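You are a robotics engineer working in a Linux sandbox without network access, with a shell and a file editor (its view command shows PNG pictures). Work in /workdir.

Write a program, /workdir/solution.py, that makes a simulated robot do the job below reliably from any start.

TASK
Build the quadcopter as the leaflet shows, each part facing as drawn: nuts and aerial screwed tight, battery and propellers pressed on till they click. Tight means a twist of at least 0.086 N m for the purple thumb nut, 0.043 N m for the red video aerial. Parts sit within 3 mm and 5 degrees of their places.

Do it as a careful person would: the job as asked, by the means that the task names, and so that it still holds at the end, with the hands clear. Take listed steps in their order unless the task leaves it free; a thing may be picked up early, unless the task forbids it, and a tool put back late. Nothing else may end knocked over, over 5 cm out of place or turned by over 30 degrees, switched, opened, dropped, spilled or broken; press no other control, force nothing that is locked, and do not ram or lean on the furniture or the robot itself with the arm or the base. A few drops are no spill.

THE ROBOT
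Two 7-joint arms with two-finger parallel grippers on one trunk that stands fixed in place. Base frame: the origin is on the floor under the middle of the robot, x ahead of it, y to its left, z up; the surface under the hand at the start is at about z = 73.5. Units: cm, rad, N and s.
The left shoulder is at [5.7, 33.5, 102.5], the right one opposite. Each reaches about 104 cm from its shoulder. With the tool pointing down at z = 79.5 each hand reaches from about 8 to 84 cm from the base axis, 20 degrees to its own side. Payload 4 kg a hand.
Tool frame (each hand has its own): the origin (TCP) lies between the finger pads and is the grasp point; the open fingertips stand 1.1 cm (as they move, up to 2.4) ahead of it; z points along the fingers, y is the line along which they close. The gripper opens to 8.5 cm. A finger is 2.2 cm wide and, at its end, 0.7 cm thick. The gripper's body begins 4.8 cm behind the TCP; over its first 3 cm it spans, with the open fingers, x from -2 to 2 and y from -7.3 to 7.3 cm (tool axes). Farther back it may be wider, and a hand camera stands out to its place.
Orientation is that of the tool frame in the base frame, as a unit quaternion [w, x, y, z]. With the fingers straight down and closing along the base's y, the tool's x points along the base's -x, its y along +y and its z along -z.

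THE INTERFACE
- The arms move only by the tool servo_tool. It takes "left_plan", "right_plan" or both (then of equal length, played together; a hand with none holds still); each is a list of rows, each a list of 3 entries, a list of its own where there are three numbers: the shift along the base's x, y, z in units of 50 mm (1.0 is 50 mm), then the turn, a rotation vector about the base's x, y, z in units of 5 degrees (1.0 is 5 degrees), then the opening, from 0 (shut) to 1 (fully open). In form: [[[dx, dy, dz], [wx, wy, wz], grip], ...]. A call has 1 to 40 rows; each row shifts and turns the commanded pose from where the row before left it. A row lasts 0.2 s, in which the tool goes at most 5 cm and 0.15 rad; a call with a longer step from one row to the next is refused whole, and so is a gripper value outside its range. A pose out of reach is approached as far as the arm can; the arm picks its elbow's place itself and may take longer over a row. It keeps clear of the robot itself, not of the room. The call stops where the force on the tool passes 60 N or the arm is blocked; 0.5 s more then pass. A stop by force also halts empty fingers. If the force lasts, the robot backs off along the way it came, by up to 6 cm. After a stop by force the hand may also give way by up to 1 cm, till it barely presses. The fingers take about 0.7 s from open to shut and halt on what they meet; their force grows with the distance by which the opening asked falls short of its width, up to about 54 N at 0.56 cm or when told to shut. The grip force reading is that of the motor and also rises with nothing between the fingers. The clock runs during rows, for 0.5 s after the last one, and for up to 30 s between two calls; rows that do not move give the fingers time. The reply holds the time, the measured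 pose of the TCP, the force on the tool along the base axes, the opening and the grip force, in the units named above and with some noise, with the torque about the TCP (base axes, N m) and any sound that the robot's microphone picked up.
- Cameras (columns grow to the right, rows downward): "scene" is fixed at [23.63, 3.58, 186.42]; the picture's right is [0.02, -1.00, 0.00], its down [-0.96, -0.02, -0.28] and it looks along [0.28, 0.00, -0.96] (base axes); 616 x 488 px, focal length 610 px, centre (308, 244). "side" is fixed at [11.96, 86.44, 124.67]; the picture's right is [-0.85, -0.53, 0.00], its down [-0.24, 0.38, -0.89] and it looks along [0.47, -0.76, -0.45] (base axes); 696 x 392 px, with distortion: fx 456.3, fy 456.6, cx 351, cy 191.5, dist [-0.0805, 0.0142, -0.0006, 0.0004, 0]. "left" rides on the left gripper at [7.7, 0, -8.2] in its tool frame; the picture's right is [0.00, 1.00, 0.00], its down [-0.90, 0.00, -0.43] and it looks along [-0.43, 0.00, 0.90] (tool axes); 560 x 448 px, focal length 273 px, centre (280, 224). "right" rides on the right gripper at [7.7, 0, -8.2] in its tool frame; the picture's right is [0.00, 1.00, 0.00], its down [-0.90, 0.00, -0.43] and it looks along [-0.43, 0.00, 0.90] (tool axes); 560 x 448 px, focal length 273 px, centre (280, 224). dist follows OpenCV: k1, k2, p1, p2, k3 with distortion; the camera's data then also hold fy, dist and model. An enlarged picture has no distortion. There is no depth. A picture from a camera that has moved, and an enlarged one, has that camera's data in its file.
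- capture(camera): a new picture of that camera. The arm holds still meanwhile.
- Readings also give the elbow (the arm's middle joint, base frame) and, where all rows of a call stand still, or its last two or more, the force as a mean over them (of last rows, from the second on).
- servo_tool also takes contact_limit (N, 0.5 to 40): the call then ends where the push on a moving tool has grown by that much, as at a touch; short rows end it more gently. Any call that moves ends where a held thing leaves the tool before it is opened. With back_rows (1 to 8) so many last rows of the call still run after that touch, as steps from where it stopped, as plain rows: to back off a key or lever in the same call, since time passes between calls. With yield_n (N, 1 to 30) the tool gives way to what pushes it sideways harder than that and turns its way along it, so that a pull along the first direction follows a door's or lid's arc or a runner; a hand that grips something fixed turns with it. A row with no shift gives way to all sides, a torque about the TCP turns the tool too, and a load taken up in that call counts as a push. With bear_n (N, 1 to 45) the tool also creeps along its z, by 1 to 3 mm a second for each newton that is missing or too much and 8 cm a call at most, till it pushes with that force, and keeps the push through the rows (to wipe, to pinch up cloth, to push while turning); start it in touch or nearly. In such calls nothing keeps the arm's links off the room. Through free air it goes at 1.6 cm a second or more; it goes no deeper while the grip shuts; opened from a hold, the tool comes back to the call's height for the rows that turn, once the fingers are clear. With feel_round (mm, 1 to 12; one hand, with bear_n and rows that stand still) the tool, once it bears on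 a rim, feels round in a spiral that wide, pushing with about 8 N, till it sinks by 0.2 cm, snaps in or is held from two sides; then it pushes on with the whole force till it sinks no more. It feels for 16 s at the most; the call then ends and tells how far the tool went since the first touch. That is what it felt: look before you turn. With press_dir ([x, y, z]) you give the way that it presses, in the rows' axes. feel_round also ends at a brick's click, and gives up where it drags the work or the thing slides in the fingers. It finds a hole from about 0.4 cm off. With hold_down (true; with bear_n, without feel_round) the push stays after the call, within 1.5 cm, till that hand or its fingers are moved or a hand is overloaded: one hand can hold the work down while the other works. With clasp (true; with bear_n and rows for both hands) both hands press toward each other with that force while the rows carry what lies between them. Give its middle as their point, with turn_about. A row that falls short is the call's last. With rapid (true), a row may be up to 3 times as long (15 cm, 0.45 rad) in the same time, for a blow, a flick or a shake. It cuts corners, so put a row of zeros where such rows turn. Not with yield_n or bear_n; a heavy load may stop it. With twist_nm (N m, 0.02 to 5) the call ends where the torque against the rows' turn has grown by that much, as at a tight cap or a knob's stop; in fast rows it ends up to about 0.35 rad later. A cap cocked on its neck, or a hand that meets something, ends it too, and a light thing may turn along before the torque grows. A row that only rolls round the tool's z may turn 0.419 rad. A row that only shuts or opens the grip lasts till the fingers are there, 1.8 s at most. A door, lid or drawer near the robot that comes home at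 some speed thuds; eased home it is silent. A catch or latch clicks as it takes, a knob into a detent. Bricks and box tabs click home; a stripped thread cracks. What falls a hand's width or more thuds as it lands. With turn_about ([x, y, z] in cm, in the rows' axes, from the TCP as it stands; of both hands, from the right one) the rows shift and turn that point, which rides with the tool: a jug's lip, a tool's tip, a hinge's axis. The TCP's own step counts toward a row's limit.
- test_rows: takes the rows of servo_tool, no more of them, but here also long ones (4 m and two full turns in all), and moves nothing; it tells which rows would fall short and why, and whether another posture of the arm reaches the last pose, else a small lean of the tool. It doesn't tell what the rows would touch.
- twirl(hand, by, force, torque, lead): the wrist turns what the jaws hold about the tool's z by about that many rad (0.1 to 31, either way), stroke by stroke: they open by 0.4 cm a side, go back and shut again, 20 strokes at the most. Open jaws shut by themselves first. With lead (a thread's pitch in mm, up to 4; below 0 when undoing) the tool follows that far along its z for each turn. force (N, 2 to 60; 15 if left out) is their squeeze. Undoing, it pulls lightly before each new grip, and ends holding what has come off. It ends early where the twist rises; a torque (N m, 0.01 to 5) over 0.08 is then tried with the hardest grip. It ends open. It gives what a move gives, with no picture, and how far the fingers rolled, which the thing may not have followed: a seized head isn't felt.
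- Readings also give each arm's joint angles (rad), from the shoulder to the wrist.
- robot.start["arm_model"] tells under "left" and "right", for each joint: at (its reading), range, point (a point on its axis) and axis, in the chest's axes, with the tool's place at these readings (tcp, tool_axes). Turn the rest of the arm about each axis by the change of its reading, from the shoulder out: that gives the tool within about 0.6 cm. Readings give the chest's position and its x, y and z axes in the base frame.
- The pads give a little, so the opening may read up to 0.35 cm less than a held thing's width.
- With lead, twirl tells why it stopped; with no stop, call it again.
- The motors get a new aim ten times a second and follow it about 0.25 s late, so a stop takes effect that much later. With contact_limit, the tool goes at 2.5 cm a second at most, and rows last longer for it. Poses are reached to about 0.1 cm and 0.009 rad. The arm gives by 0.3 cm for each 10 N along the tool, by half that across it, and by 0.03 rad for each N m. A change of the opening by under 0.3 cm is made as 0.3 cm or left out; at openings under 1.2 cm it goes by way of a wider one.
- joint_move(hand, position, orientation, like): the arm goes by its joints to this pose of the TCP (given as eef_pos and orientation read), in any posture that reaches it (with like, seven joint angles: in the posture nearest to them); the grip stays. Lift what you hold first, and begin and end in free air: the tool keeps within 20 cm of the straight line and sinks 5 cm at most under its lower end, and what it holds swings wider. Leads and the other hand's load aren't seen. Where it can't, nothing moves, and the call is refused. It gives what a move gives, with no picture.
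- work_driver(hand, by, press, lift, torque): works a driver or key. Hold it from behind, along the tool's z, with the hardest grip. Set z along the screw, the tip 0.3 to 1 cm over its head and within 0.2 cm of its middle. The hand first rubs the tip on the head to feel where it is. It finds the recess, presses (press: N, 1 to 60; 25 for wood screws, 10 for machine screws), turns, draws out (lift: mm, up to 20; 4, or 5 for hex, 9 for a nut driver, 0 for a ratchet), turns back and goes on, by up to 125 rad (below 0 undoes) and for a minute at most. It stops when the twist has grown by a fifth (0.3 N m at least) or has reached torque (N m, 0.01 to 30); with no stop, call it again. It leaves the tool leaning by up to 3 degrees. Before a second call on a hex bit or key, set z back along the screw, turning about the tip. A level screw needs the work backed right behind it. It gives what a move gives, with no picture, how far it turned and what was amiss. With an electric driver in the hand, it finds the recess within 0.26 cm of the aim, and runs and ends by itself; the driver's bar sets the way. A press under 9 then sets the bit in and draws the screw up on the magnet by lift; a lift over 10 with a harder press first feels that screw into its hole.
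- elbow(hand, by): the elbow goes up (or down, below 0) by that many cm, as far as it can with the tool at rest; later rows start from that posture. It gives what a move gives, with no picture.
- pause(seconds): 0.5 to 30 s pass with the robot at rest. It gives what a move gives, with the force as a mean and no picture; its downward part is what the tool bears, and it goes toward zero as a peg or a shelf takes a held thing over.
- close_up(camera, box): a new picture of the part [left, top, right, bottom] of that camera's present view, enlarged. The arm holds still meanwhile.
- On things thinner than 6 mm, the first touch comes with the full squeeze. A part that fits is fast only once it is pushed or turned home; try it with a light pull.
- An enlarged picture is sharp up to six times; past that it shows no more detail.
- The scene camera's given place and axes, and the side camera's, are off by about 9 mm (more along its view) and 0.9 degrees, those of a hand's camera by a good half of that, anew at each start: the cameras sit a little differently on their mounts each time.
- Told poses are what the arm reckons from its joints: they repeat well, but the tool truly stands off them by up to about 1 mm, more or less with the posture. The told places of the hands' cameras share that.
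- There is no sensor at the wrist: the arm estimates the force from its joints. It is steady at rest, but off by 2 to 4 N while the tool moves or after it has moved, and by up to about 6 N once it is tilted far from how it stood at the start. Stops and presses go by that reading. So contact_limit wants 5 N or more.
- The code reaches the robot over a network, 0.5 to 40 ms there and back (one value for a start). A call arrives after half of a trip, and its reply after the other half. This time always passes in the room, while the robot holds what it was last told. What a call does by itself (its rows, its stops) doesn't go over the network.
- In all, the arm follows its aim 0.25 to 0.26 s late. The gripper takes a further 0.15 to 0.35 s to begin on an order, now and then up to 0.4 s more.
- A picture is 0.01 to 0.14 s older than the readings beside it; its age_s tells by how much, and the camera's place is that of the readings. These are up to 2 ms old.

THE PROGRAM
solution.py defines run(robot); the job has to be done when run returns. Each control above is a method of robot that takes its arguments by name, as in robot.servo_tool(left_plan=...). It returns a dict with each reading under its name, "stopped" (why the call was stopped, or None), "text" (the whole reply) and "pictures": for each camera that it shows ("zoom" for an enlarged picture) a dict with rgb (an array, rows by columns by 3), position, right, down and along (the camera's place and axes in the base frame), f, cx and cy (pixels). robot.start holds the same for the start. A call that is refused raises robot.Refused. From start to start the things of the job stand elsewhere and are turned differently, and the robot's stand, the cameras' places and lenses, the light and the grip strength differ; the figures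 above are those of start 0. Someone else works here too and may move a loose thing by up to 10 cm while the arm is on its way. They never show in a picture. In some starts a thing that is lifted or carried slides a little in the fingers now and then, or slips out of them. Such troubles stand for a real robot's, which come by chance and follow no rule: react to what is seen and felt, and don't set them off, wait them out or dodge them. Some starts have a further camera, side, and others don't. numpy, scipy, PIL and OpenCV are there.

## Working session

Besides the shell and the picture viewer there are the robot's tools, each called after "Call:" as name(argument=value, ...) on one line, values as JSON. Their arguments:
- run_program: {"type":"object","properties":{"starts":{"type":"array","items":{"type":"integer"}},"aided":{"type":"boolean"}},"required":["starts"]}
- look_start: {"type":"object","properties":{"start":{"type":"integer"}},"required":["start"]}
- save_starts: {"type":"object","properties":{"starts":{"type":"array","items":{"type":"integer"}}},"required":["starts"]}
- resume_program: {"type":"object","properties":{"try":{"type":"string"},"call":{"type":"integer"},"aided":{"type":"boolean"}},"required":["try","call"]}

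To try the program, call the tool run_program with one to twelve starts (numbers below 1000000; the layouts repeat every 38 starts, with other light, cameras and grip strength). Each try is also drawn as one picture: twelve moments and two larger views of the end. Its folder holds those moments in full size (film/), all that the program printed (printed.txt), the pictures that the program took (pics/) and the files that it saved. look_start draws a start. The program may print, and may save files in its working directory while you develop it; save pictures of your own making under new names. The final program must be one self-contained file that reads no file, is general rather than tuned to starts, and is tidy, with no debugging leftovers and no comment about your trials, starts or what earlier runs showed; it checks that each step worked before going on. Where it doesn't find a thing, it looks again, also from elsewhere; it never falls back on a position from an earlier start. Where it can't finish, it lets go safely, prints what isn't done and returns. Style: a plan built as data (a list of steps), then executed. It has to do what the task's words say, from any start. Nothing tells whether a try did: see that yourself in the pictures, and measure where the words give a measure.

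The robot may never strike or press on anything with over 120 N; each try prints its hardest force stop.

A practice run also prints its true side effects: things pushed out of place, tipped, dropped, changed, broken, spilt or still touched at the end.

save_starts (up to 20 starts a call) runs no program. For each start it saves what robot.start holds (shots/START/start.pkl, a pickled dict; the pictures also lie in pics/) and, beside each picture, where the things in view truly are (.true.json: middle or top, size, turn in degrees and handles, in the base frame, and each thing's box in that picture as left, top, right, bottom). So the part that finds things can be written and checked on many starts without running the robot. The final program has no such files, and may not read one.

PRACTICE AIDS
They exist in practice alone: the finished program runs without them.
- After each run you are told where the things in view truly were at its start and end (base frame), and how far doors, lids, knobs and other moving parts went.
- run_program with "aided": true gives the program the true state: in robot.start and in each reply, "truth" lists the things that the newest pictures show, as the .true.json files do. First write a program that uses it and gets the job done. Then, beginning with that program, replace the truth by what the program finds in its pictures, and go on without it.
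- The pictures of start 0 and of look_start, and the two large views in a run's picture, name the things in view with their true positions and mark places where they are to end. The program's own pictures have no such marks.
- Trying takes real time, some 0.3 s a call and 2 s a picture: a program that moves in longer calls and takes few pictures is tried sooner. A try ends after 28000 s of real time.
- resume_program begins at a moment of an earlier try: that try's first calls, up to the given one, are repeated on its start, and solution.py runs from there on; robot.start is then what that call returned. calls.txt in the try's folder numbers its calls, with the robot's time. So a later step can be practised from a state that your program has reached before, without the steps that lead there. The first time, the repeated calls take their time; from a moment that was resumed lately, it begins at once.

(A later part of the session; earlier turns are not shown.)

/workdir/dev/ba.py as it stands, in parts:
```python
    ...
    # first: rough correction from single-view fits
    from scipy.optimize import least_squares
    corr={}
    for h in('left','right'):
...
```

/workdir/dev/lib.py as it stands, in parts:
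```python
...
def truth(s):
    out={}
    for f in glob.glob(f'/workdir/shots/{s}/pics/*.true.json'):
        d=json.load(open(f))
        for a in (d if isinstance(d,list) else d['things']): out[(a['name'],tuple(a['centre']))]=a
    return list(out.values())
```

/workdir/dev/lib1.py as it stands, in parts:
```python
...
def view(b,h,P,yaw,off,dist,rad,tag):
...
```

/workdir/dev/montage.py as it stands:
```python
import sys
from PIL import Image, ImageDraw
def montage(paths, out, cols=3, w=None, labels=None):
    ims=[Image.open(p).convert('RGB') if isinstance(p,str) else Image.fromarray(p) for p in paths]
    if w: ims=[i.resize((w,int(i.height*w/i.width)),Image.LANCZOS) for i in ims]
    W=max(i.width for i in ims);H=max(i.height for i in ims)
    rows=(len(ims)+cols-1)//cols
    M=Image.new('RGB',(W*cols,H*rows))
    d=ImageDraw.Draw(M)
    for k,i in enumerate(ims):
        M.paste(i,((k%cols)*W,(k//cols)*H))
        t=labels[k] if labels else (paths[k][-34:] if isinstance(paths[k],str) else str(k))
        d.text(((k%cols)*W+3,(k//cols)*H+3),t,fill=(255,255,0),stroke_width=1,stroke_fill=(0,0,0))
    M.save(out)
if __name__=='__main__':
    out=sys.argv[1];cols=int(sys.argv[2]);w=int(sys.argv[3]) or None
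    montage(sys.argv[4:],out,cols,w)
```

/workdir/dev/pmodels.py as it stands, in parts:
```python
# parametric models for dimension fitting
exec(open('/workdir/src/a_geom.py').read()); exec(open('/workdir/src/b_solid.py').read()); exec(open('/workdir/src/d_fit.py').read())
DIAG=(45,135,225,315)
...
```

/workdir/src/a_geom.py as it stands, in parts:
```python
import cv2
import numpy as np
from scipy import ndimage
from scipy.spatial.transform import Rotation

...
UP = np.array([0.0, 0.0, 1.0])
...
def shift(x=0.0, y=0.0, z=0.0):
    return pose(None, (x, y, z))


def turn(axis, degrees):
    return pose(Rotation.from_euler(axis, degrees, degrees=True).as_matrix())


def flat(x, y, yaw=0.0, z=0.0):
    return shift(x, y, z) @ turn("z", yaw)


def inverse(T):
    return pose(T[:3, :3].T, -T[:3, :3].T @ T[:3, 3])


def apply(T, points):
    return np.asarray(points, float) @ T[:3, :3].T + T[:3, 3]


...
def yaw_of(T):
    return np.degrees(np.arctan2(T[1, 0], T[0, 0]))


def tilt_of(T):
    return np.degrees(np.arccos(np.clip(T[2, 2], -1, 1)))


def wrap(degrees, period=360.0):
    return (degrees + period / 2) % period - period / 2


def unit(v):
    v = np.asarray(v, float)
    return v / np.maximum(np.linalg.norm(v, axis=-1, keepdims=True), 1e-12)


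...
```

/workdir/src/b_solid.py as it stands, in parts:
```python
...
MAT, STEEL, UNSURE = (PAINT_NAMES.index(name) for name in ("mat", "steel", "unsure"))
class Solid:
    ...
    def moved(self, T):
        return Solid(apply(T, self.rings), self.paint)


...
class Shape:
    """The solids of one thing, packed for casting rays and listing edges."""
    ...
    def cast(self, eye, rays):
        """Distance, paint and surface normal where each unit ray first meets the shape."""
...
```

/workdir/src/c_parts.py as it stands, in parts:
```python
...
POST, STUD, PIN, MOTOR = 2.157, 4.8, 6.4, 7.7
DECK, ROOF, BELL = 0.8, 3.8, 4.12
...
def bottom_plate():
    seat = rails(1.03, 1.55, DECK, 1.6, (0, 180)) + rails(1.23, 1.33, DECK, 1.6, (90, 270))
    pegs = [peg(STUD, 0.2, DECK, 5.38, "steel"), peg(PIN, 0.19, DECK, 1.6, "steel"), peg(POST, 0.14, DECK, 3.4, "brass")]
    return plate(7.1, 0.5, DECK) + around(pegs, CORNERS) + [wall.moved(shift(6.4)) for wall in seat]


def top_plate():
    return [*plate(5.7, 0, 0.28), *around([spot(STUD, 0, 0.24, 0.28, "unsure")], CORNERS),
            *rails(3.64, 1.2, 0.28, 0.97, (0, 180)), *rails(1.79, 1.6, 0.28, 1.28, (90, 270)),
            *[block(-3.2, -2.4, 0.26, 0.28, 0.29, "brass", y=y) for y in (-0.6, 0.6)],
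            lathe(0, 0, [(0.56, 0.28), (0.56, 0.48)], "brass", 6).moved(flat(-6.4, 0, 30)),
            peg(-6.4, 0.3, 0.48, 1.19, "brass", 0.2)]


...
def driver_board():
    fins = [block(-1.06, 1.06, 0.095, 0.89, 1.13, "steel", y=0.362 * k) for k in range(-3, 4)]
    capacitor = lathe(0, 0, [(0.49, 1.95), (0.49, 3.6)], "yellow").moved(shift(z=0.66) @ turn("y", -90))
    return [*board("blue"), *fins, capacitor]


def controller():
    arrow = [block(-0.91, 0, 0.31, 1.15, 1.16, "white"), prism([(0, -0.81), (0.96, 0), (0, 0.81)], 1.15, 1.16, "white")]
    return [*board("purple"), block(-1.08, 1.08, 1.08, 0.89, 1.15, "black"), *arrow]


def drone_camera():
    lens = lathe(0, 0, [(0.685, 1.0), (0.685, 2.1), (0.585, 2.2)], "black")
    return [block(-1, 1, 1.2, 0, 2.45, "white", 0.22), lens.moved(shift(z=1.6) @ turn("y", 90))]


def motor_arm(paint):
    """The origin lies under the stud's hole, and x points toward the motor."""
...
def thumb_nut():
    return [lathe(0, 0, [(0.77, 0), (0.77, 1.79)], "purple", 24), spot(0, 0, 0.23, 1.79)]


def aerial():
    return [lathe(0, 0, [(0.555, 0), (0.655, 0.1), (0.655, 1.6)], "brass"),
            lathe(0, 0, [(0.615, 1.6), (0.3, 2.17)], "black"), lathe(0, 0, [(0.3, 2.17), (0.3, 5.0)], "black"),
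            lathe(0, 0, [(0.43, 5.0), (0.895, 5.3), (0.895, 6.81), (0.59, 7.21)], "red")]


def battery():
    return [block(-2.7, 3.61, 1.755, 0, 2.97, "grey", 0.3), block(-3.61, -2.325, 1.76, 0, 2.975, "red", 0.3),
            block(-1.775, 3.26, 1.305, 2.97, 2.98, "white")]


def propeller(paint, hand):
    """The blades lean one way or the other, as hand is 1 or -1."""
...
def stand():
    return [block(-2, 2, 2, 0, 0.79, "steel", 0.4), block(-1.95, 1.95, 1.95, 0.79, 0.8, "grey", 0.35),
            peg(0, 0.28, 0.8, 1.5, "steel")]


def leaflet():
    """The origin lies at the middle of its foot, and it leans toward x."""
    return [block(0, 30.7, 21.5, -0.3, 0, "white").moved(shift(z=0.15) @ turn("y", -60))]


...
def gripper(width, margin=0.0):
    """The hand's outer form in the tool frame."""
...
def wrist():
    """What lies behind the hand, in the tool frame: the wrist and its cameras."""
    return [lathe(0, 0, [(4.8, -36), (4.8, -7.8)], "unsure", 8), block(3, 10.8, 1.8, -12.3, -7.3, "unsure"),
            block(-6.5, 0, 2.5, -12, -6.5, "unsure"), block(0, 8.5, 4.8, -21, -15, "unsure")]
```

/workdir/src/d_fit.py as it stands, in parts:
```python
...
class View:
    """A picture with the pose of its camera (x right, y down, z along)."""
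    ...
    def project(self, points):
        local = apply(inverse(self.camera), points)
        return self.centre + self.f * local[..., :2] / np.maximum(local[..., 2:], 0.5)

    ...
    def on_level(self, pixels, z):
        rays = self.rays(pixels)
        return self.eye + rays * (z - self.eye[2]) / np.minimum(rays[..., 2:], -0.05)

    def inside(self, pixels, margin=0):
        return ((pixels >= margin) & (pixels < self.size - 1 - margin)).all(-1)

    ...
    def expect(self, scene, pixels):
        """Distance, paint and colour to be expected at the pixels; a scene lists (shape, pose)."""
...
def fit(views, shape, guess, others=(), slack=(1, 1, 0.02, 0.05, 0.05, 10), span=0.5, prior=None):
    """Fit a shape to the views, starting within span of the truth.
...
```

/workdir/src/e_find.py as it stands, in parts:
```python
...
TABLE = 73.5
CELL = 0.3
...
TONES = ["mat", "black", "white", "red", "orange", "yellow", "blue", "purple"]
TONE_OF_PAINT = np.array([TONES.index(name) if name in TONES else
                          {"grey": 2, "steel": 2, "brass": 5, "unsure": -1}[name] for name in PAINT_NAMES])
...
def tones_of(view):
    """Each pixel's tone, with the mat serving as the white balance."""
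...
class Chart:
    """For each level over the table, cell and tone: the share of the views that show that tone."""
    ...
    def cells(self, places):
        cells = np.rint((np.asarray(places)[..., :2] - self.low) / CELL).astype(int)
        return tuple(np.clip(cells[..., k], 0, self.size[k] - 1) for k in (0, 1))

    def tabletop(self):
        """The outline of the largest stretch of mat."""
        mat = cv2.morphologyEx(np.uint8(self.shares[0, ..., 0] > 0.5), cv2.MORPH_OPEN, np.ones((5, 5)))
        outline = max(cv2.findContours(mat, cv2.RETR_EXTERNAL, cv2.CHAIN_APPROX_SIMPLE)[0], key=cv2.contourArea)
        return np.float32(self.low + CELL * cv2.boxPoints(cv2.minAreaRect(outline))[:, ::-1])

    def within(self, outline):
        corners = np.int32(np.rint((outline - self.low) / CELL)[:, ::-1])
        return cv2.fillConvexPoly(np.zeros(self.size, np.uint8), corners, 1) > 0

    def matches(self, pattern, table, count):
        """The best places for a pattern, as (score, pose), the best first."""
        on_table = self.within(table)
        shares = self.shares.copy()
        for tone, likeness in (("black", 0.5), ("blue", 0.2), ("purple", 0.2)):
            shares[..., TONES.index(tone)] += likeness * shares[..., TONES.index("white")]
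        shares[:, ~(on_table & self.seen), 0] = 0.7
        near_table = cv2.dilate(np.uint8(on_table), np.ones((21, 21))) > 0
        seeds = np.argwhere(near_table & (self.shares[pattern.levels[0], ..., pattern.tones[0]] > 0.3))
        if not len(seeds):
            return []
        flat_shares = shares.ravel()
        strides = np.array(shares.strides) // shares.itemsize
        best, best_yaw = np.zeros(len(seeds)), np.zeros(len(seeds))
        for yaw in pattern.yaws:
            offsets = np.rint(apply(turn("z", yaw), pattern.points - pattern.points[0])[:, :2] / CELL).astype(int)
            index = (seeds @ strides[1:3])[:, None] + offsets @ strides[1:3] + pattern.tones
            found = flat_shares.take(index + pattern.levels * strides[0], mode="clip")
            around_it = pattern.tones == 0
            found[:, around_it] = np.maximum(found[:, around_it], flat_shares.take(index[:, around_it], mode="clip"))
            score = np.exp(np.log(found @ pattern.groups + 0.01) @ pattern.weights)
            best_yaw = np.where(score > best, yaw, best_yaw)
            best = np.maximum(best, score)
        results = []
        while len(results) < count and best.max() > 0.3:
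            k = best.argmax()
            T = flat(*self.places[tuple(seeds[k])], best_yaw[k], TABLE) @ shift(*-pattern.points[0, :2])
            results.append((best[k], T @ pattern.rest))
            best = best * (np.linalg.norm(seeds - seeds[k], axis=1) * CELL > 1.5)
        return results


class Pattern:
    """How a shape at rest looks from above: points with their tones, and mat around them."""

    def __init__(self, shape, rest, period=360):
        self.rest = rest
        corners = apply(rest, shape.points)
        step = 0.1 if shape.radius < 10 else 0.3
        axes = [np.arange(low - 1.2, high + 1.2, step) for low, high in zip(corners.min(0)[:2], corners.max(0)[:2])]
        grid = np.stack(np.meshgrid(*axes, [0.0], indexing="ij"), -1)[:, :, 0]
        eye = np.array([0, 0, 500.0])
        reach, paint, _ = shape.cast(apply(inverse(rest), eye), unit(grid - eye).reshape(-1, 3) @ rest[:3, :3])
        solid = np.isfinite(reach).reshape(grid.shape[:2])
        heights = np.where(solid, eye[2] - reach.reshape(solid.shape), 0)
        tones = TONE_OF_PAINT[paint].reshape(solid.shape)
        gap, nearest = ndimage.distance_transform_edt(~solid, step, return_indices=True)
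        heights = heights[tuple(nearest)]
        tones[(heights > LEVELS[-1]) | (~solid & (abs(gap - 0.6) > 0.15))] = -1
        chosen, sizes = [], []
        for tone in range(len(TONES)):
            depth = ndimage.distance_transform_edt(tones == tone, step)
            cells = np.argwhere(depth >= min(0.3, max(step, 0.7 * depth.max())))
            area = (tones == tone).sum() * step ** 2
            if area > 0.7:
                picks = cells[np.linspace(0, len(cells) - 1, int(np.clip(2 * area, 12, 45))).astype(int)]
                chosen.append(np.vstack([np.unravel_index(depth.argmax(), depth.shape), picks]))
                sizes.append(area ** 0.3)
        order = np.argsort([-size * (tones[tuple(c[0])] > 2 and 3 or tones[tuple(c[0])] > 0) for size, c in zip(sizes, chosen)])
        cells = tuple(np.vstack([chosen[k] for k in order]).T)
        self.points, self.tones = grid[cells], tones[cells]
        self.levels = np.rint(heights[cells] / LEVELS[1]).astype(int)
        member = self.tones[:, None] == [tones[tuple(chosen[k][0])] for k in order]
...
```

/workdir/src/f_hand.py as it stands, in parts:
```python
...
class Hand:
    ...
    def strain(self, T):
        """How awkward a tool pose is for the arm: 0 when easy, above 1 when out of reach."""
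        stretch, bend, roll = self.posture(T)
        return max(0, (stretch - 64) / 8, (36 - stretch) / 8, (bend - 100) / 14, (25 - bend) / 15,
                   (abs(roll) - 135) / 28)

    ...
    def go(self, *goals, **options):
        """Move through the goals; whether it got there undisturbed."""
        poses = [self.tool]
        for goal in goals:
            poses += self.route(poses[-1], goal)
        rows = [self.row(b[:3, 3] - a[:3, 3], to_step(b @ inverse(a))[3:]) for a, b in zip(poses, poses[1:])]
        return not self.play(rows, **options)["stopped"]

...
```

```bash
cd /workdir && python - <<'E'
p='src/f_hand.py'; s=open(p).read()
s=s.replace("(36 - stretch) / 8","(35 - stretch) / 8")
open(p,'w').write(s)
p='src/e_find.py'; s=open(p).read()
s=s.replace("if area > 0.7:","if area > 1.1:")
s=s.replace('''    def matches(self, pattern, table, count):
        """The best places for a pattern, as (score, pose), the best first."""''','''    def covered(self, points, margin):
        marks = np.ones(self.size, bool)
        marks[self.cells(points)] = False
        return ndimage.distance_transform_edt(marks, CELL) <= margin

    def matches(self, pattern, table, taken, count):
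        """The best places for a pattern outside the taken cells, as (score, pose), the best first."""''')
s=s.replace("seeds = np.argwhere(near_table & (","seeds = np.argwhere(near_table & ~taken & (")
s=s.replace('''        if not len(seeds):
            return []
''','''        seeds = seeds[::1 + len(seeds) // 2500]
        if not len(seeds):
            return []
''')
s+='''def likeness(view, shape, T, others=()):
    """How well the tones in a view agree with a shape in this pose, each tone counting alike."""
    corners = view.project(apply(T, shape.points))
    low, high = np.clip(corners.min(0), 0, view.size - 1), np.clip(corners.max(0), 0, view.size - 1)
    pixels = np.stack(np.meshgrid(*np.linspace(low, high, 45).T), -1).reshape(-1, 2)
    reach, paint, _ = view.expect([(shape, T)], pixels)
    expected = np.where(reach < view.expect(others, pixels)[0], TONE_OF_PAINT[paint], -1)
    expected[paint == STEEL] = -1
    columns, rows = np.rint(pixels).astype(int).T
    seen = tones_of(view)[rows, columns]
    glare = (seen == TONES.index("white")) & np.isin(expected, [TONES.index(t) for t in ("black", "blue", "purple")])
    agreement = (seen == expected) + 0.5 * glare
    counts = np.bincount(expected[expected >= 0], minlength=len(TONES))
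    sums = np.bincount(expected[expected >= 0], agreement[expected >= 0], len(TONES))
    weights = np.sqrt(counts)
    return float((sums / np.maximum(counts, 1)) @ weights / max(weights.sum(), 1))


'''
open(p,'w').write(s)
E
cat > src/g_kinds.py <<'E'
# ----------------------------------------------------------------------------
# The kinds of thing on the table, and the plan.
# ----------------------------------------------------------------------------

UPRIGHT = np.eye(4)
ACROSS, ALONG, ROUND = (0, 180), (90, 270), tuple(range(0, 360, 15))


@dataclass
class Grip:
    """A place for the jaws: its middle, its width, the yaws of the tool and how far below it the tips go."""
    point: tuple
    width: float
    yaws: tuple
    depth: float
    drawback: float = 0.0


class Kind:
    """The period is the turn about z after which it looks the same; 0 if it is round."""

    def __init__(self, name, solids, grips=(), period=360, rests=(UPRIGHT,)):
        self.name, self.shape, self.grips, self.period = name, Shape(solids), grips, period
        self.patterns = [Pattern(self.shape, rest, period or 1 if tilt_of(rest) < 5 else 360) for rest in rests]
        self.cloud = self.shape.surface(0.35 if self.shape.radius < 10 else 1.2)
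        self.spins = range(0, 360, period or 15)


ARM_GRIPS = [Grip((2.0, 0, 1.7), 1.61, ACROSS, 0.65), Grip((4.6, 0, 1.6), 1.42, ACROSS, 0.65, 0.3),
             Grip((MOTOR, 0, 3.2), 2.8, ROUND, 0.6, 0.6)]
PROPELLER_GRIPS = [Grip((0, 0, 1.3), 1.42, ROUND, 0.5)]

LEAFLET = Kind("leaflet", leaflet())
BOTTOM = Kind("bottom plate", bottom_plate(), [Grip((0, 0, 0.65), 6.6, ACROSS, 0.4)])
TOP = Kind("top plate", top_plate(), [Grip((0, 0, 0.9), 4.22, ACROSS, 0.42)])
YELLOW_PROPELLER = Kind("yellow propeller", propeller("yellow", 1), PROPELLER_GRIPS, 120)
BLUE_PROPELLER = Kind("blue propeller", propeller("blue", -1), PROPELLER_GRIPS, 120)
BATTERY = Kind("battery", battery(), [Grip((0, 0, 2.1), 3.51, ACROSS, 0.75), Grip((0, 0, 2.1), 7.22, ALONG, 0.8, 0.6)])
RED_ARM = Kind("red arm", motor_arm("red"), ARM_GRIPS)
WHITE_ARM = Kind("white arm", motor_arm("white"), ARM_GRIPS)
DRIVER = Kind("driver board", driver_board(), [Grip((0, 0, 0.8), 3.9, ACROSS, 0.5)])
CONTROLLER = Kind("flight controller", controller(),
                  [Grip((0, 0, 0.8), 3.9, ACROSS, 0.5), Grip((0, 0, 0.8), 3.9, ALONG, 0.5, 0.3)])
AERIAL = Kind("aerial", aerial(), [Grip((0, 0, 6.05), 1.79, ROUND, 0.8)], 0, [shift(z=0.65) @ turn("y", 87.4)])
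STAND = Kind("stand", stand(), period=90)
CAMERA = Kind("camera", drone_camera(), [Grip((0, 0, 1.7), 2.4, ACROSS, 0.65)])
NUT = Kind("thumb nut", thumb_nut(), [Grip((0, 0, 1.35), 1.54, ROUND, 0.5)], 0)

# What to look for and how many, the things that are hardest to mistake first.
INVENTORY = [(LEAFLET, 1), (BOTTOM, 1), (TOP, 1), (YELLOW_PROPELLER, 2), (BLUE_PROPELLER, 2), (BATTERY, 1),
             (RED_ARM, 2), (WHITE_ARM, 2), (DRIVER, 1), (CONTROLLER, 1), (AERIAL, 1), (STAND, 1), (CAMERA, 1), (NUT, 4)]


@dataclass
class Step:
    """A part goes onto its seat, a pose on the host; from lead cm above it, it is still free."""
    name: str
    kind: Kind
    host: str
    seat: np.ndarray
    lead: float
    fastening: str = "set"
    torque: float = 0.0


BASE = "bottom plate"
QUARTERS = {"front left": 45, "front right": -45, "rear left": 135, "rear right": -135}
PLAN = [
    Step("driver board", DRIVER, BASE, shift(z=DECK), 2.6),
    Step("flight controller", CONTROLLER, BASE, shift(z=DECK + 0.89), 1.75),
    Step("camera", CAMERA, BASE, shift(6.4, 0, DECK), 0.8),
    *[Step(f"{quarter} arm", RED_ARM if "front" in quarter else WHITE_ARM, BASE, turn("z", angle) @ shift(STUD), 4.6)
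      for quarter, angle in QUARTERS.items()],
    Step("top plate", TOP, BASE, shift(z=ROOF), 1.6),
    *[Step(f"{quarter} nut", NUT, BASE, turn("z", angle) @ shift(STUD, 0, ROOF + 0.28), 1.3, "screw", 0.086)
      for quarter, angle in QUARTERS.items()],
    Step("aerial", AERIAL, "top plate", shift(-6.4, 0, 0.48), 0.75, "screw", 0.043),
    Step("battery", BATTERY, "top plate", shift(z=0.28), 1.0, "click"),
    *[Step(f"{quarter} propeller", BLUE_PROPELLER if quarter in ("front left", "rear right") else YELLOW_PROPELLER,
           f"{quarter} arm", shift(MOTOR, 0, BELL), 0.85, "click") for quarter in QUARTERS],
]


E
python - <<'E'
p='/workdir/src/b_solid.py'; s=open(p).read()
s=s.rstrip('\n')+'''

    def surface(self, spacing):
        """Points spread over the outside."""
        ends = self.points[self.edges[:, :2]]
        counts = np.ceil(np.linalg.norm(ends[:, 1] - ends[:, 0], axis=1) / spacing).astype(int) + 1
        points = [np.linspace(a, b, count) for (a, b), count in zip(ends, counts)]
        across = np.arange(-self.radius, self.radius, spacing)
        grid = np.stack(np.meshgrid(across, across, [0.0]), -1).reshape(-1, 3)
        for axis, sign in product(range(3), (1, -1)):
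            eye = self.middle + 300 * sign * np.roll(UP, axis)
            rays = unit(self.middle + np.roll(grid, axis, 1) - eye)
            reach = self.cast(eye, rays)[0]
            points.append((eye + rays * np.minimum(reach, 1e3)[:, None])[np.isfinite(reach)])
        points = np.concatenate(points)
        return points[np.unique(np.rint(points / (0.6 * spacing)), axis=0, return_index=True)[1]]

    def gap(self, points, within=3.0):
        """How near the points come to the shape (a low estimate); below 0 if one is inside."""
        nearest = within
        for faces, corners in zip(self.faces, self.corners):
            box = self.points[corners]
            close = points[((points > box.min(0) - nearest) & (points < box.max(0) + nearest)).all(1)]
            if len(close):
                nearest = min(nearest, (close @ self.planes[faces, :3].T - self.planes[faces, 3]).max(1).min())
        return nearest


'''
open(p,'w').write(s)
p='/workdir/src/a_geom.py'; s=open(p).read()
s=s.replace("import cv2\n","from dataclasses import dataclass\nfrom functools import lru_cache\nfrom itertools import product\n\nimport cv2\n").replace("from scipy.spatial.transform","from scipy.optimize import least_squares\nfrom scipy.spatial.transform")
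open(p,'w').write(s)
E
cat > src/h_bench.py <<'E'
# ----------------------------------------------------------------------------
# The bench: where everything is, and where there is room.
# ----------------------------------------------------------------------------

ON_TABLE = (1.5, 1.5, 0.01, 0.03, 0.03, 20)


@lru_cache(None)
def hand_form(tenths, margin):
    return Shape(gripper(tenths / 10, margin) + wrist())


def form_of_hand(width, margin=0.0):
    return hand_form(round(10 * width), margin)


class Part:
    """A thing with its pose, None while that is not known; a mounted part rides on the base."""

    def __init__(self, kind):
        self.kind, self.shape = kind, kind.shape
        self.base, self.placed = None, None

    @property
    def pose(self):
        return self.placed if self.base is None else self.base.pose @ self.placed

    @pose.setter
    def pose(self, T):
        self.placed = T if self.base is None else inverse(self.base.pose) @ T

    def attach(self, base):
        T, self.base = self.pose, base
        self.pose = T

    @property
    def middle(self):
        return apply(self.pose, self.shape.middle)

    @property
    def cloud(self):
        return apply(self.pose, self.kind.cloud)


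class Bench:
    def __init__(self):
        self.parts = [Part(kind) for kind, count in INVENTORY for _ in range(count)]
        self.base = next(part for part in self.parts if part.kind is BOTTOM)
        self.built = {BASE: self.base}
        self.table = None

    def known(self, but=()):
        return [part for part in self.parts if part.pose is not None and part not in but]

    def loose(self):
        return [part for part in self.known(self.built.values()) if part.kind.grips]

    def near(self, place, distance, but=()):
        return [part for part in self.known(but) if np.linalg.norm(part.middle - place) < distance + part.shape.radius]

    def scene(self, place, distance, but=()):
        return [(part.shape, part.pose) for part in self.near(place, distance, but)]

    def drone(self):
        """The shape of all that is built so far."""
        return Shape([solid.moved(inverse(self.base.pose) @ part.pose)
                      for part in self.built.values() for solid in part.shape.solids])

    def room(self, form, T, but=(), within=3.0):
        """The least gap between a shape and the things around it; the leaflet is given a wide berth."""
        gap = within
        for part in self.near(apply(T, form.middle), form.radius + within, but):
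            berth = 1.0 if part.kind is LEAFLET else 0.0
            gap = min(gap, form.gap(apply(inverse(T) @ part.pose, part.kind.cloud), gap + berth) - berth)
        return gap

    def inland(self, points):
        """How far points lie inside the table's edge."""
        corners = self.table
        inward = unit(corners.mean(0) - (corners + np.roll(corners, 1, 0)) / 2)
        return ((np.asarray(points)[..., None, :2] - corners) * inward).sum(-1).min(-1)

    def identify(self, views, wanted, chart=None):
        """Find the wanted parts in the views, among the things that are not yet accounted for."""
        chart = chart or Chart(views)
        if self.table is None:
            self.table = chart.tabletop()
        for part in wanted:
            part.pose = None
        for kind in dict.fromkeys(part.kind for part in wanted):
            missing = [part for part in wanted if part.kind is kind]
            taken = chart.covered(np.concatenate([np.zeros((1, 3))] + [part.cloud for part in self.known()]), 0.5)
            proposals = sorted((match for pattern in kind.patterns
                                for match in chart.matches(pattern, self.table, taken, 2 * len(missing) + 1)),
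                               key=lambda match: -match[0])
            trials = [self.trial(views, kind, guess, score) for score, guess in proposals]
            for score, T in sorted(trials, key=lambda trial: -trial[0]):
                if missing and score > 0.25 and taken[chart.cells(apply(T, kind.cloud))].mean() < 0.3:
                    missing.pop().pose = T
                    taken |= chart.covered(apply(T, kind.cloud), 0.5)

    def trial(self, views, kind, guess, score):
        """Fit a proposal to the views that show it best; its merit and its pose."""
        def merit(view):
            shown = view.inside(view.project(apply(guess, kind.shape.points))).mean()
            return shown - 0.5 * abs(unit(view.eye - guess[:3, 3])[2] - 0.87)
        best = sorted(views, key=merit)[-2:]
        best = [view for view in best if merit(view) > merit(best[-1]) - 0.3]
        found = fit(best, kind.shape, guess, slack=ON_TABLE, span=1.0)
        return score * found.score * max(likeness(view, kind.shape, found.pose) for view in best), found.pose


E
cat > dev/t2.py <<'E'
t0=__import__('time').time()
exec(open('dev/lib.py').read())
print('load',round(time.time()-t0,1),[len(k.cloud) for k,_ in INVENTORY])
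_t=Bench.trial; log=[]
def tr(self,views,kind,guess,score):
    r=_t(self,views,kind,guess,score); log.append((kind,r[0],r[1])); return r
Bench.trial=tr
ims=[]
for s in map(int,sys.argv[1:]):
    vs=[View(a['pic']) for a in pickle.load(open(f'runs/011_start{s}/views.pkl','rb'))[:12]]
    b=Bench(); t=time.time(); log.clear(); b.identify(vs,b.parts); tt=truth(s); line=''
    for k,n in INVENTORY:
        ps=[p for p in b.parts if p.kind is k and p.pose is not None]
        acc=[sc for kk,sc,T in log if any(T is p.pose for p in ps)]
        rej=[sc for kk,sc,T in log if kk is k and all(np.linalg.norm(apply(T,k.shape.middle)-p.middle)>2 for p in ps)]
        err=[min(np.linalg.norm(p.middle[:2]-a['centre'][:2]) for a in tt) for p in ps]
        line+=f" {k.name[:5]}:{min(acc,default=0):.2f}/{max(rej,default=0):.2f}"+('' if len(ps)==n else ' MISSING')+(f' ERR{max(err):.1f}' if k.grips and 'prop' not in k.name and max(err,default=0)>1.5 else '')
    print(s,round(time.time()-t),line)
E
python dev/t2.py 0 2 6 12 15 19 20 22
```

```text
load 0.6 [1911, 3294, 2394, 691, 684, 1221, 1516, 1516, 868, 696, 485, 483, 428, 226]
0 5  leafl:0.37/0.28 botto:0.26/0.00 top p:0.40/0.01 yello:0.79/0.59 blue :0.66/0.00 batte:0.35/0.00 red a:0.37/0.23 MISSING white:0.00/0.07 MISSING drive:0.44/0.00 fligh:0.71/0.00 aeria:0.65/0.02 stand:0.86/0.07 camer:0.00/0.03 MISSING thumb:0.57/0.00
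2 6  leafl:0.41/0.39 botto:0.68/0.06 top p:0.00/0.20 MISSING yello:0.46/0.12 blue :0.58/0.00 batte:0.81/0.00 red a:0.40/0.11 MISSING white:0.69/0.07 MISSING drive:0.36/0.00 fligh:0.39/0.00 aeria:0.68/0.05 stand:0.65/0.37 camer:0.00/0.13 MISSING thumb:0.25/0.00
6 4  leafl:0.35/0.34 botto:0.42/0.04 top p:0.35/0.01 yello:0.92/0.78 blue :0.96/0.16 batte:0.81/0.08 red a:0.31/0.03 white:0.58/0.12 MISSING drive:0.48/0.00 fligh:0.00/0.24 MISSING aeria:0.61/0.01 stand:0.32/0.27 camer:0.00/0.06 MISSING thumb:0.54/0.54 MISSING
12 5  leafl:0.43/0.39 botto:0.38/0.06 top p:0.75/0.02 yello:0.93/0.25 blue :0.84/0.00 batte:0.89/0.08 red a:0.51/0.04 MISSING white:0.00/0.06 MISSING drive:0.26/0.00 fligh:0.76/0.00 aeria:0.26/0.00 stand:0.59/0.00 camer:0.00/0.05 MISSING thumb:0.27/0.22
15 5  leafl:0.28/0.23 botto:0.72/0.00 top p:0.43/0.02 yello:0.54/0.07 blue :0.62/0.12 batte:0.27/0.00 red a:0.31/0.00 white:0.41/0.06 MISSING drive:0.26/0.00 fligh:0.82/0.00 aeria:0.70/0.00 stand:0.86/0.18 camer:0.62/0.08 thumb:0.44/0.00
19 5  leafl:0.63/0.28 botto:0.37/0.07 top p:0.80/0.02 yello:0.66/0.29 blue :0.91/0.85 batte:0.49/0.06 red a:0.38/0.11 MISSING white:0.29/0.03 drive:0.47/0.00 fligh:0.31/0.00 aeria:0.69/0.05 stand:0.83/0.29 camer:0.00/0.16 MISSING thumb:0.31/0.00
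20 6  leafl:0.62/0.61 botto:0.00/0.22 MISSING top p:0.78/0.02 yello:0.63/0.00 blue :0.60/0.44 batte:0.75/0.03 red a:0.31/0.09 white:0.67/0.05 MISSING drive:0.28/0.02 fligh:0.00/0.06 MISSING aeria:0.74/0.02 stand:0.74/0.09 camer:0.29/0.03 ERR25.4 thumb:0.38/0.22 MISSING
22 4  leafl:0.33/0.32 botto:0.75/0.00 top p:0.63/0.00 yello:0.69/0.00 blue :0.88/0.72 batte:0.80/0.04 red a:0.26/0.03 white:0.53/0.05 drive:0.26/0.01 fligh:0.36/0.07 aeria:0.78/0.00 stand:0.53/0.43 camer:0.43/0.19 thumb:0.38/0.00
```

```bash
cd /workdir && python - <<'E'
p='src/h_bench.py'; s=open(p).read()
a=s.index("        best = sorted(views, key=merit)[-2:]"); 
s=s[:a]+'''        outcomes = []
        for view in sorted(views, key=merit)[-3:]:
            if merit(view) > max(map(merit, views)) - 0.3:
                found = fit([view], kind.shape, guess, slack=ON_TABLE, span=1.0)
                outcomes.append((np.sqrt(score) * found.score * likeness(view, kind.shape, found.pose), found.pose))
        return max(outcomes, key=lambda outcome: outcome[0])


'''
s=s.replace("2 * len(missing) + 1","len(missing) + 3")
open(p,'w').write(s)
p='src/e_find.py'; s=open(p).read()
a=s.index("        results = []\n"); b=s.index("class Pattern")
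s=s[:a]+'''        arm = (pattern.middle - pattern.points[0])[:2] @ [1, 1j]
        middles = self.places[tuple(seeds.T)] @ [1, 1j] + arm * np.exp(1j * np.radians(best_yaw))
        results = []
        while len(results) < count and best.max() > 0.3:
            k = best.argmax()
            T = flat(*self.places[tuple(seeds[k])], best_yaw[k], TABLE) @ shift(*-pattern.points[0, :2])
            results.append((best[k], T @ pattern.rest))
            same_way = abs(wrap(best_yaw - best_yaw[k])) < 45
            best = best * ((abs(middles - middles[k]) > 3) | (~same_way & (pattern.yaws[-1] > 180)))
        return results


'''+s[b:]
s=s.replace("        self.rest = rest\n","        self.rest, self.middle = rest, apply(rest, shape.middle)\n")
open(p,'w').write(s)
E
python dev/t2.py 0 2 6 12 15 19 20 22
```

```text
load 0.6 [1911, 3294, 2394, 691, 684, 1221, 1516, 1516, 868, 696, 485, 483, 428, 226]
0 5  leafl:0.62/0.44 botto:0.60/0.08 top p:0.48/0.03 yello:0.90/0.84 blue :0.95/0.17 batte:0.77/0.14 red a:0.47/0.05 white:0.00/0.07 MISSING drive:0.48/0.03 fligh:0.73/0.00 aeria:0.73/0.04 stand:0.85/0.07 camer:0.00/0.14 MISSING thumb:0.58/0.00
2 5  leafl:0.68/0.59 botto:0.69/0.06 top p:0.43/0.05 yello:0.92/0.12 blue :0.93/0.14 batte:0.80/0.10 red a:0.44/0.03 white:0.65/0.08 drive:0.55/0.02 fligh:0.79/0.00 aeria:0.75/0.03 stand:0.47/0.26 camer:0.00/0.12 MISSING thumb:0.56/0.00
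6 4  leafl:0.62/0.54 botto:0.46/0.06 top p:0.47/0.04 yello:0.92/0.85 blue :0.96/0.80 batte:0.80/0.09 red a:0.40/0.05 white:0.56/0.07 MISSING drive:0.49/0.02 fligh:0.52/0.09 aeria:0.66/0.06 stand:0.49/0.25 camer:0.00/0.06 MISSING thumb:0.54/0.54 MISSING
12 4  leafl:0.69/0.56 botto:0.43/0.11 top p:0.78/0.05 yello:0.93/0.12 blue :0.94/0.14 batte:0.89/0.10 red a:0.56/0.06 MISSING white:0.00/0.07 MISSING drive:0.45/0.03 fligh:0.77/0.00 aeria:0.60/0.00 stand:0.85/0.37 camer:0.00/0.05 MISSING thumb:0.48/0.31
15 5  leafl:0.51/0.47 botto:0.75/0.11 top p:0.51/0.03 yello:0.92/0.11 blue :0.93/0.43 batte:0.72/0.09 red a:0.43/0.04 white:0.65/0.09 MISSING drive:0.33/0.00 fligh:0.87/0.00 aeria:0.72/0.03 stand:0.85/0.32 camer:0.63/0.07 thumb:0.56/0.00
19 5  leafl:0.90/0.32 botto:0.76/0.16 top p:0.82/0.03 yello:0.84/0.71 blue :0.91/0.87 batte:0.97/0.11 red a:0.41/0.08 white:0.57/0.03 drive:0.49/0.00 fligh:0.62/0.00 aeria:0.74/0.08 stand:0.83/0.30 camer:0.00/0.17 MISSING thumb:0.59/0.00
20 5  leafl:0.69/0.68 botto:0.51/0.05 top p:0.81/0.03 yello:0.90/0.15 blue :0.89/0.77 batte:0.75/0.06 red a:0.44/0.13 white:0.68/0.11 MISSING drive:0.45/0.08 fligh:0.40/0.00 aeria:0.78/0.03 stand:0.79/0.23 camer:0.00/0.24 MISSING thumb:0.54/0.10
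22 6  leafl:0.84/0.75 botto:0.78/0.10 top p:0.82/0.04 yello:0.88/0.09 blue :0.92/0.83 batte:0.80/0.07 red a:0.47/0.07 white:0.65/0.06 MISSING drive:0.44/0.02 fligh:0.58/0.10 aeria:0.80/0.07 stand:0.85/0.45 camer:0.75/0.20 thumb:0.53/0.00
```

```bash
cd /workdir && python - <<'E'
p='src/h_bench.py'; s=open(p).read()
s=s.replace('''            taken = chart.covered(np.concatenate([np.zeros((1, 3))] + [part.cloud for part in self.known()]), 0.5)
''','''            taken = chart.covered(np.concatenate([np.zeros((1, 3))] + [part.cloud for part in self.known()]), 0.5)
            if self.leaflet.pose is not None:
                corners = apply(self.leaflet.pose, LEAFLET.shape.points)
                taken |= chart.within(np.concatenate([view.on_level(view.project(corners), TABLE)[:, :2] for view in views]))
''')
s=s.replace('''        self.base = next(part for part in self.parts if part.kind is BOTTOM)
''','''        self.leaflet, self.base = self.parts[:2]
''')
s=s.replace("np.concatenate([view.on_level(view.project(corners), TABLE)[:, :2] for view in views])","np.concatenate([view.shadow(corners, TABLE) for view in views])")
open(p,'w').write(s)
p='src/d_fit.py'; s=open(p).read()
s=s.replace('''    def inside(self''','''    def shadow(self, points, z):
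        """Where on a level the points seem to lie."""
        return (self.eye + (points - self.eye) * (self.eye[2] - z) / np.maximum(self.eye[2] - points[:, 2:], 1))[:, :2]

    def inside(self''')
open(p,'w').write(s)
p='src/e_find.py'; s=open(p).read()
s=s.replace("corners = np.int32(np.rint((outline - self.low) / CELL)[:, ::-1])","corners = cv2.convexHull(np.int32(np.rint((outline - self.low) / CELL)[:, ::-1]).copy())")
s=s.replace('''        shares[:, ~(on_table & self.seen), 0] = 0.7
        near_table = cv2.dilate(np.uint8(on_table), np.ones((21, 21))) > 0
''','''        shares[:, ~(on_table & self.seen), 0] = 0.7
        shares[:, ~on_table, 1:3] *= 0.5
        near_table = cv2.dilate(np.uint8(on_table), np.ones((11, 11))) > 0
''')
open(p,'w').write(s)
E
cat >> dev/t2.py <<'E'
    for kk,sc,T in log:
        if kk in (CAMERA,WHITE_ARM,NUT) and any(p.pose is None for p in b.parts if p.kind is kk): print('   ',kk.name,round(sc,2),apply(T,kk.shape.middle)[:2].round(),round(yaw_of(T)),end='')
    if any(p.pose is None for p in b.parts): print('\n  T',[(a['name'][:5],a['centre'][:2],a['yaw']) for a in tt if a['name'][:5] in ('white','small')])
E
python dev/t2.py 0 6 12 20
```

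```text
load 0.7 [1911, 3294, 2394, 691, 684, 1221, 1516, 1516, 868, 696, 485, 483, 428, 226]
0 6  leafl:0.76/0.59 botto:0.60/0.08 top p:0.48/0.03 yello:0.89/0.84 blue :0.95/0.17 batte:0.77/0.11 red a:0.47/0.05 white:0.63/0.07 drive:0.48/0.00 fligh:0.73/0.00 aeria:0.73/0.02 stand:0.87/0.34 camer:0.00/0.04 MISSING thumb:0.58/0.00
    camera 0.03 [106.  50.] -150    camera 0.03 [106.  46.] -147    camera 0.02 [106.  48.] 100    camera 0.04 [106.  46.] -103
  T [('small', [43.8, -5.0], -30.0), ('white', [79.9, 35.4], 51.0), ('white', [59.0, 22.4], -5.0)]
6 4  leafl:0.90/0.74 botto:0.46/0.06 top p:0.47/0.04 yello:0.92/0.85 blue :0.96/0.80 batte:0.80/0.09 red a:0.40/0.04 white:0.56/0.02 drive:0.49/0.03 fligh:0.52/0.01 aeria:0.00/0.06 MISSING stand:0.86/0.23 camer:0.67/0.06 thumb:0.54/0.00

  T [('small', [39.5, 5.7], 31.0), ('white', [57.4, 31.2], 148.0), ('white', [57.3, 23.0], -2.0)]
12 5  leafl:0.91/0.61 botto:0.43/0.07 top p:0.78/0.03 yello:0.93/0.12 blue :0.94/0.14 batte:0.89/0.07 red a:0.44/0.06 white:0.79/0.03 MISSING drive:0.45/0.00 fligh:0.77/0.00 aeria:0.60/0.00 stand:0.85/0.27 camer:0.74/0.03 thumb:0.48/0.00
    white arm 0.01 [102. -69.] -101    white arm 0.03 [101. -69.] 91    white arm 0.02 [101. -64.] -91    white arm 0.79 [56.  3.] -94    white arm 0.02 [101. -66.] 92
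  T [('small', [62.4, -34.8], 140.0), ('white', [46.9, 17.3], -4.0), ('white', [56.4, 3.9], -94.0)]
20 6  leafl:0.89/0.04 botto:0.51/0.05 top p:0.81/0.03 yello:0.89/0.14 blue :0.89/0.77 batte:0.75/0.06 red a:0.44/0.13 white:0.00/0.68 MISSING drive:0.45/0.02 fligh:0.40/0.00 aeria:0.78/0.00 stand:0.79/0.55 camer:0.00/0.15 MISSING thumb:0.54/0.07
    white arm 0.68 [76. 28.] -26    white arm 0.01 [93. 54.] -85    white arm 0.06 [ 22. -53.] 87    white arm 0.04 [ 22. -56.] 84    white arm 0.06 [ 22. -60.] 87    camera 0.15 [75. 29.] -24    camera 0.06 [ 23. -29.] -150    camera 0.01 [94. 57.] -137    camera 0.06 [ 23. -37.] -146
  T [('small', [32.1, 2.1], -17.0), ('white', [54.3, 10.4], 79.0), ('white', [75.4, 28.8], -25.0)]
```

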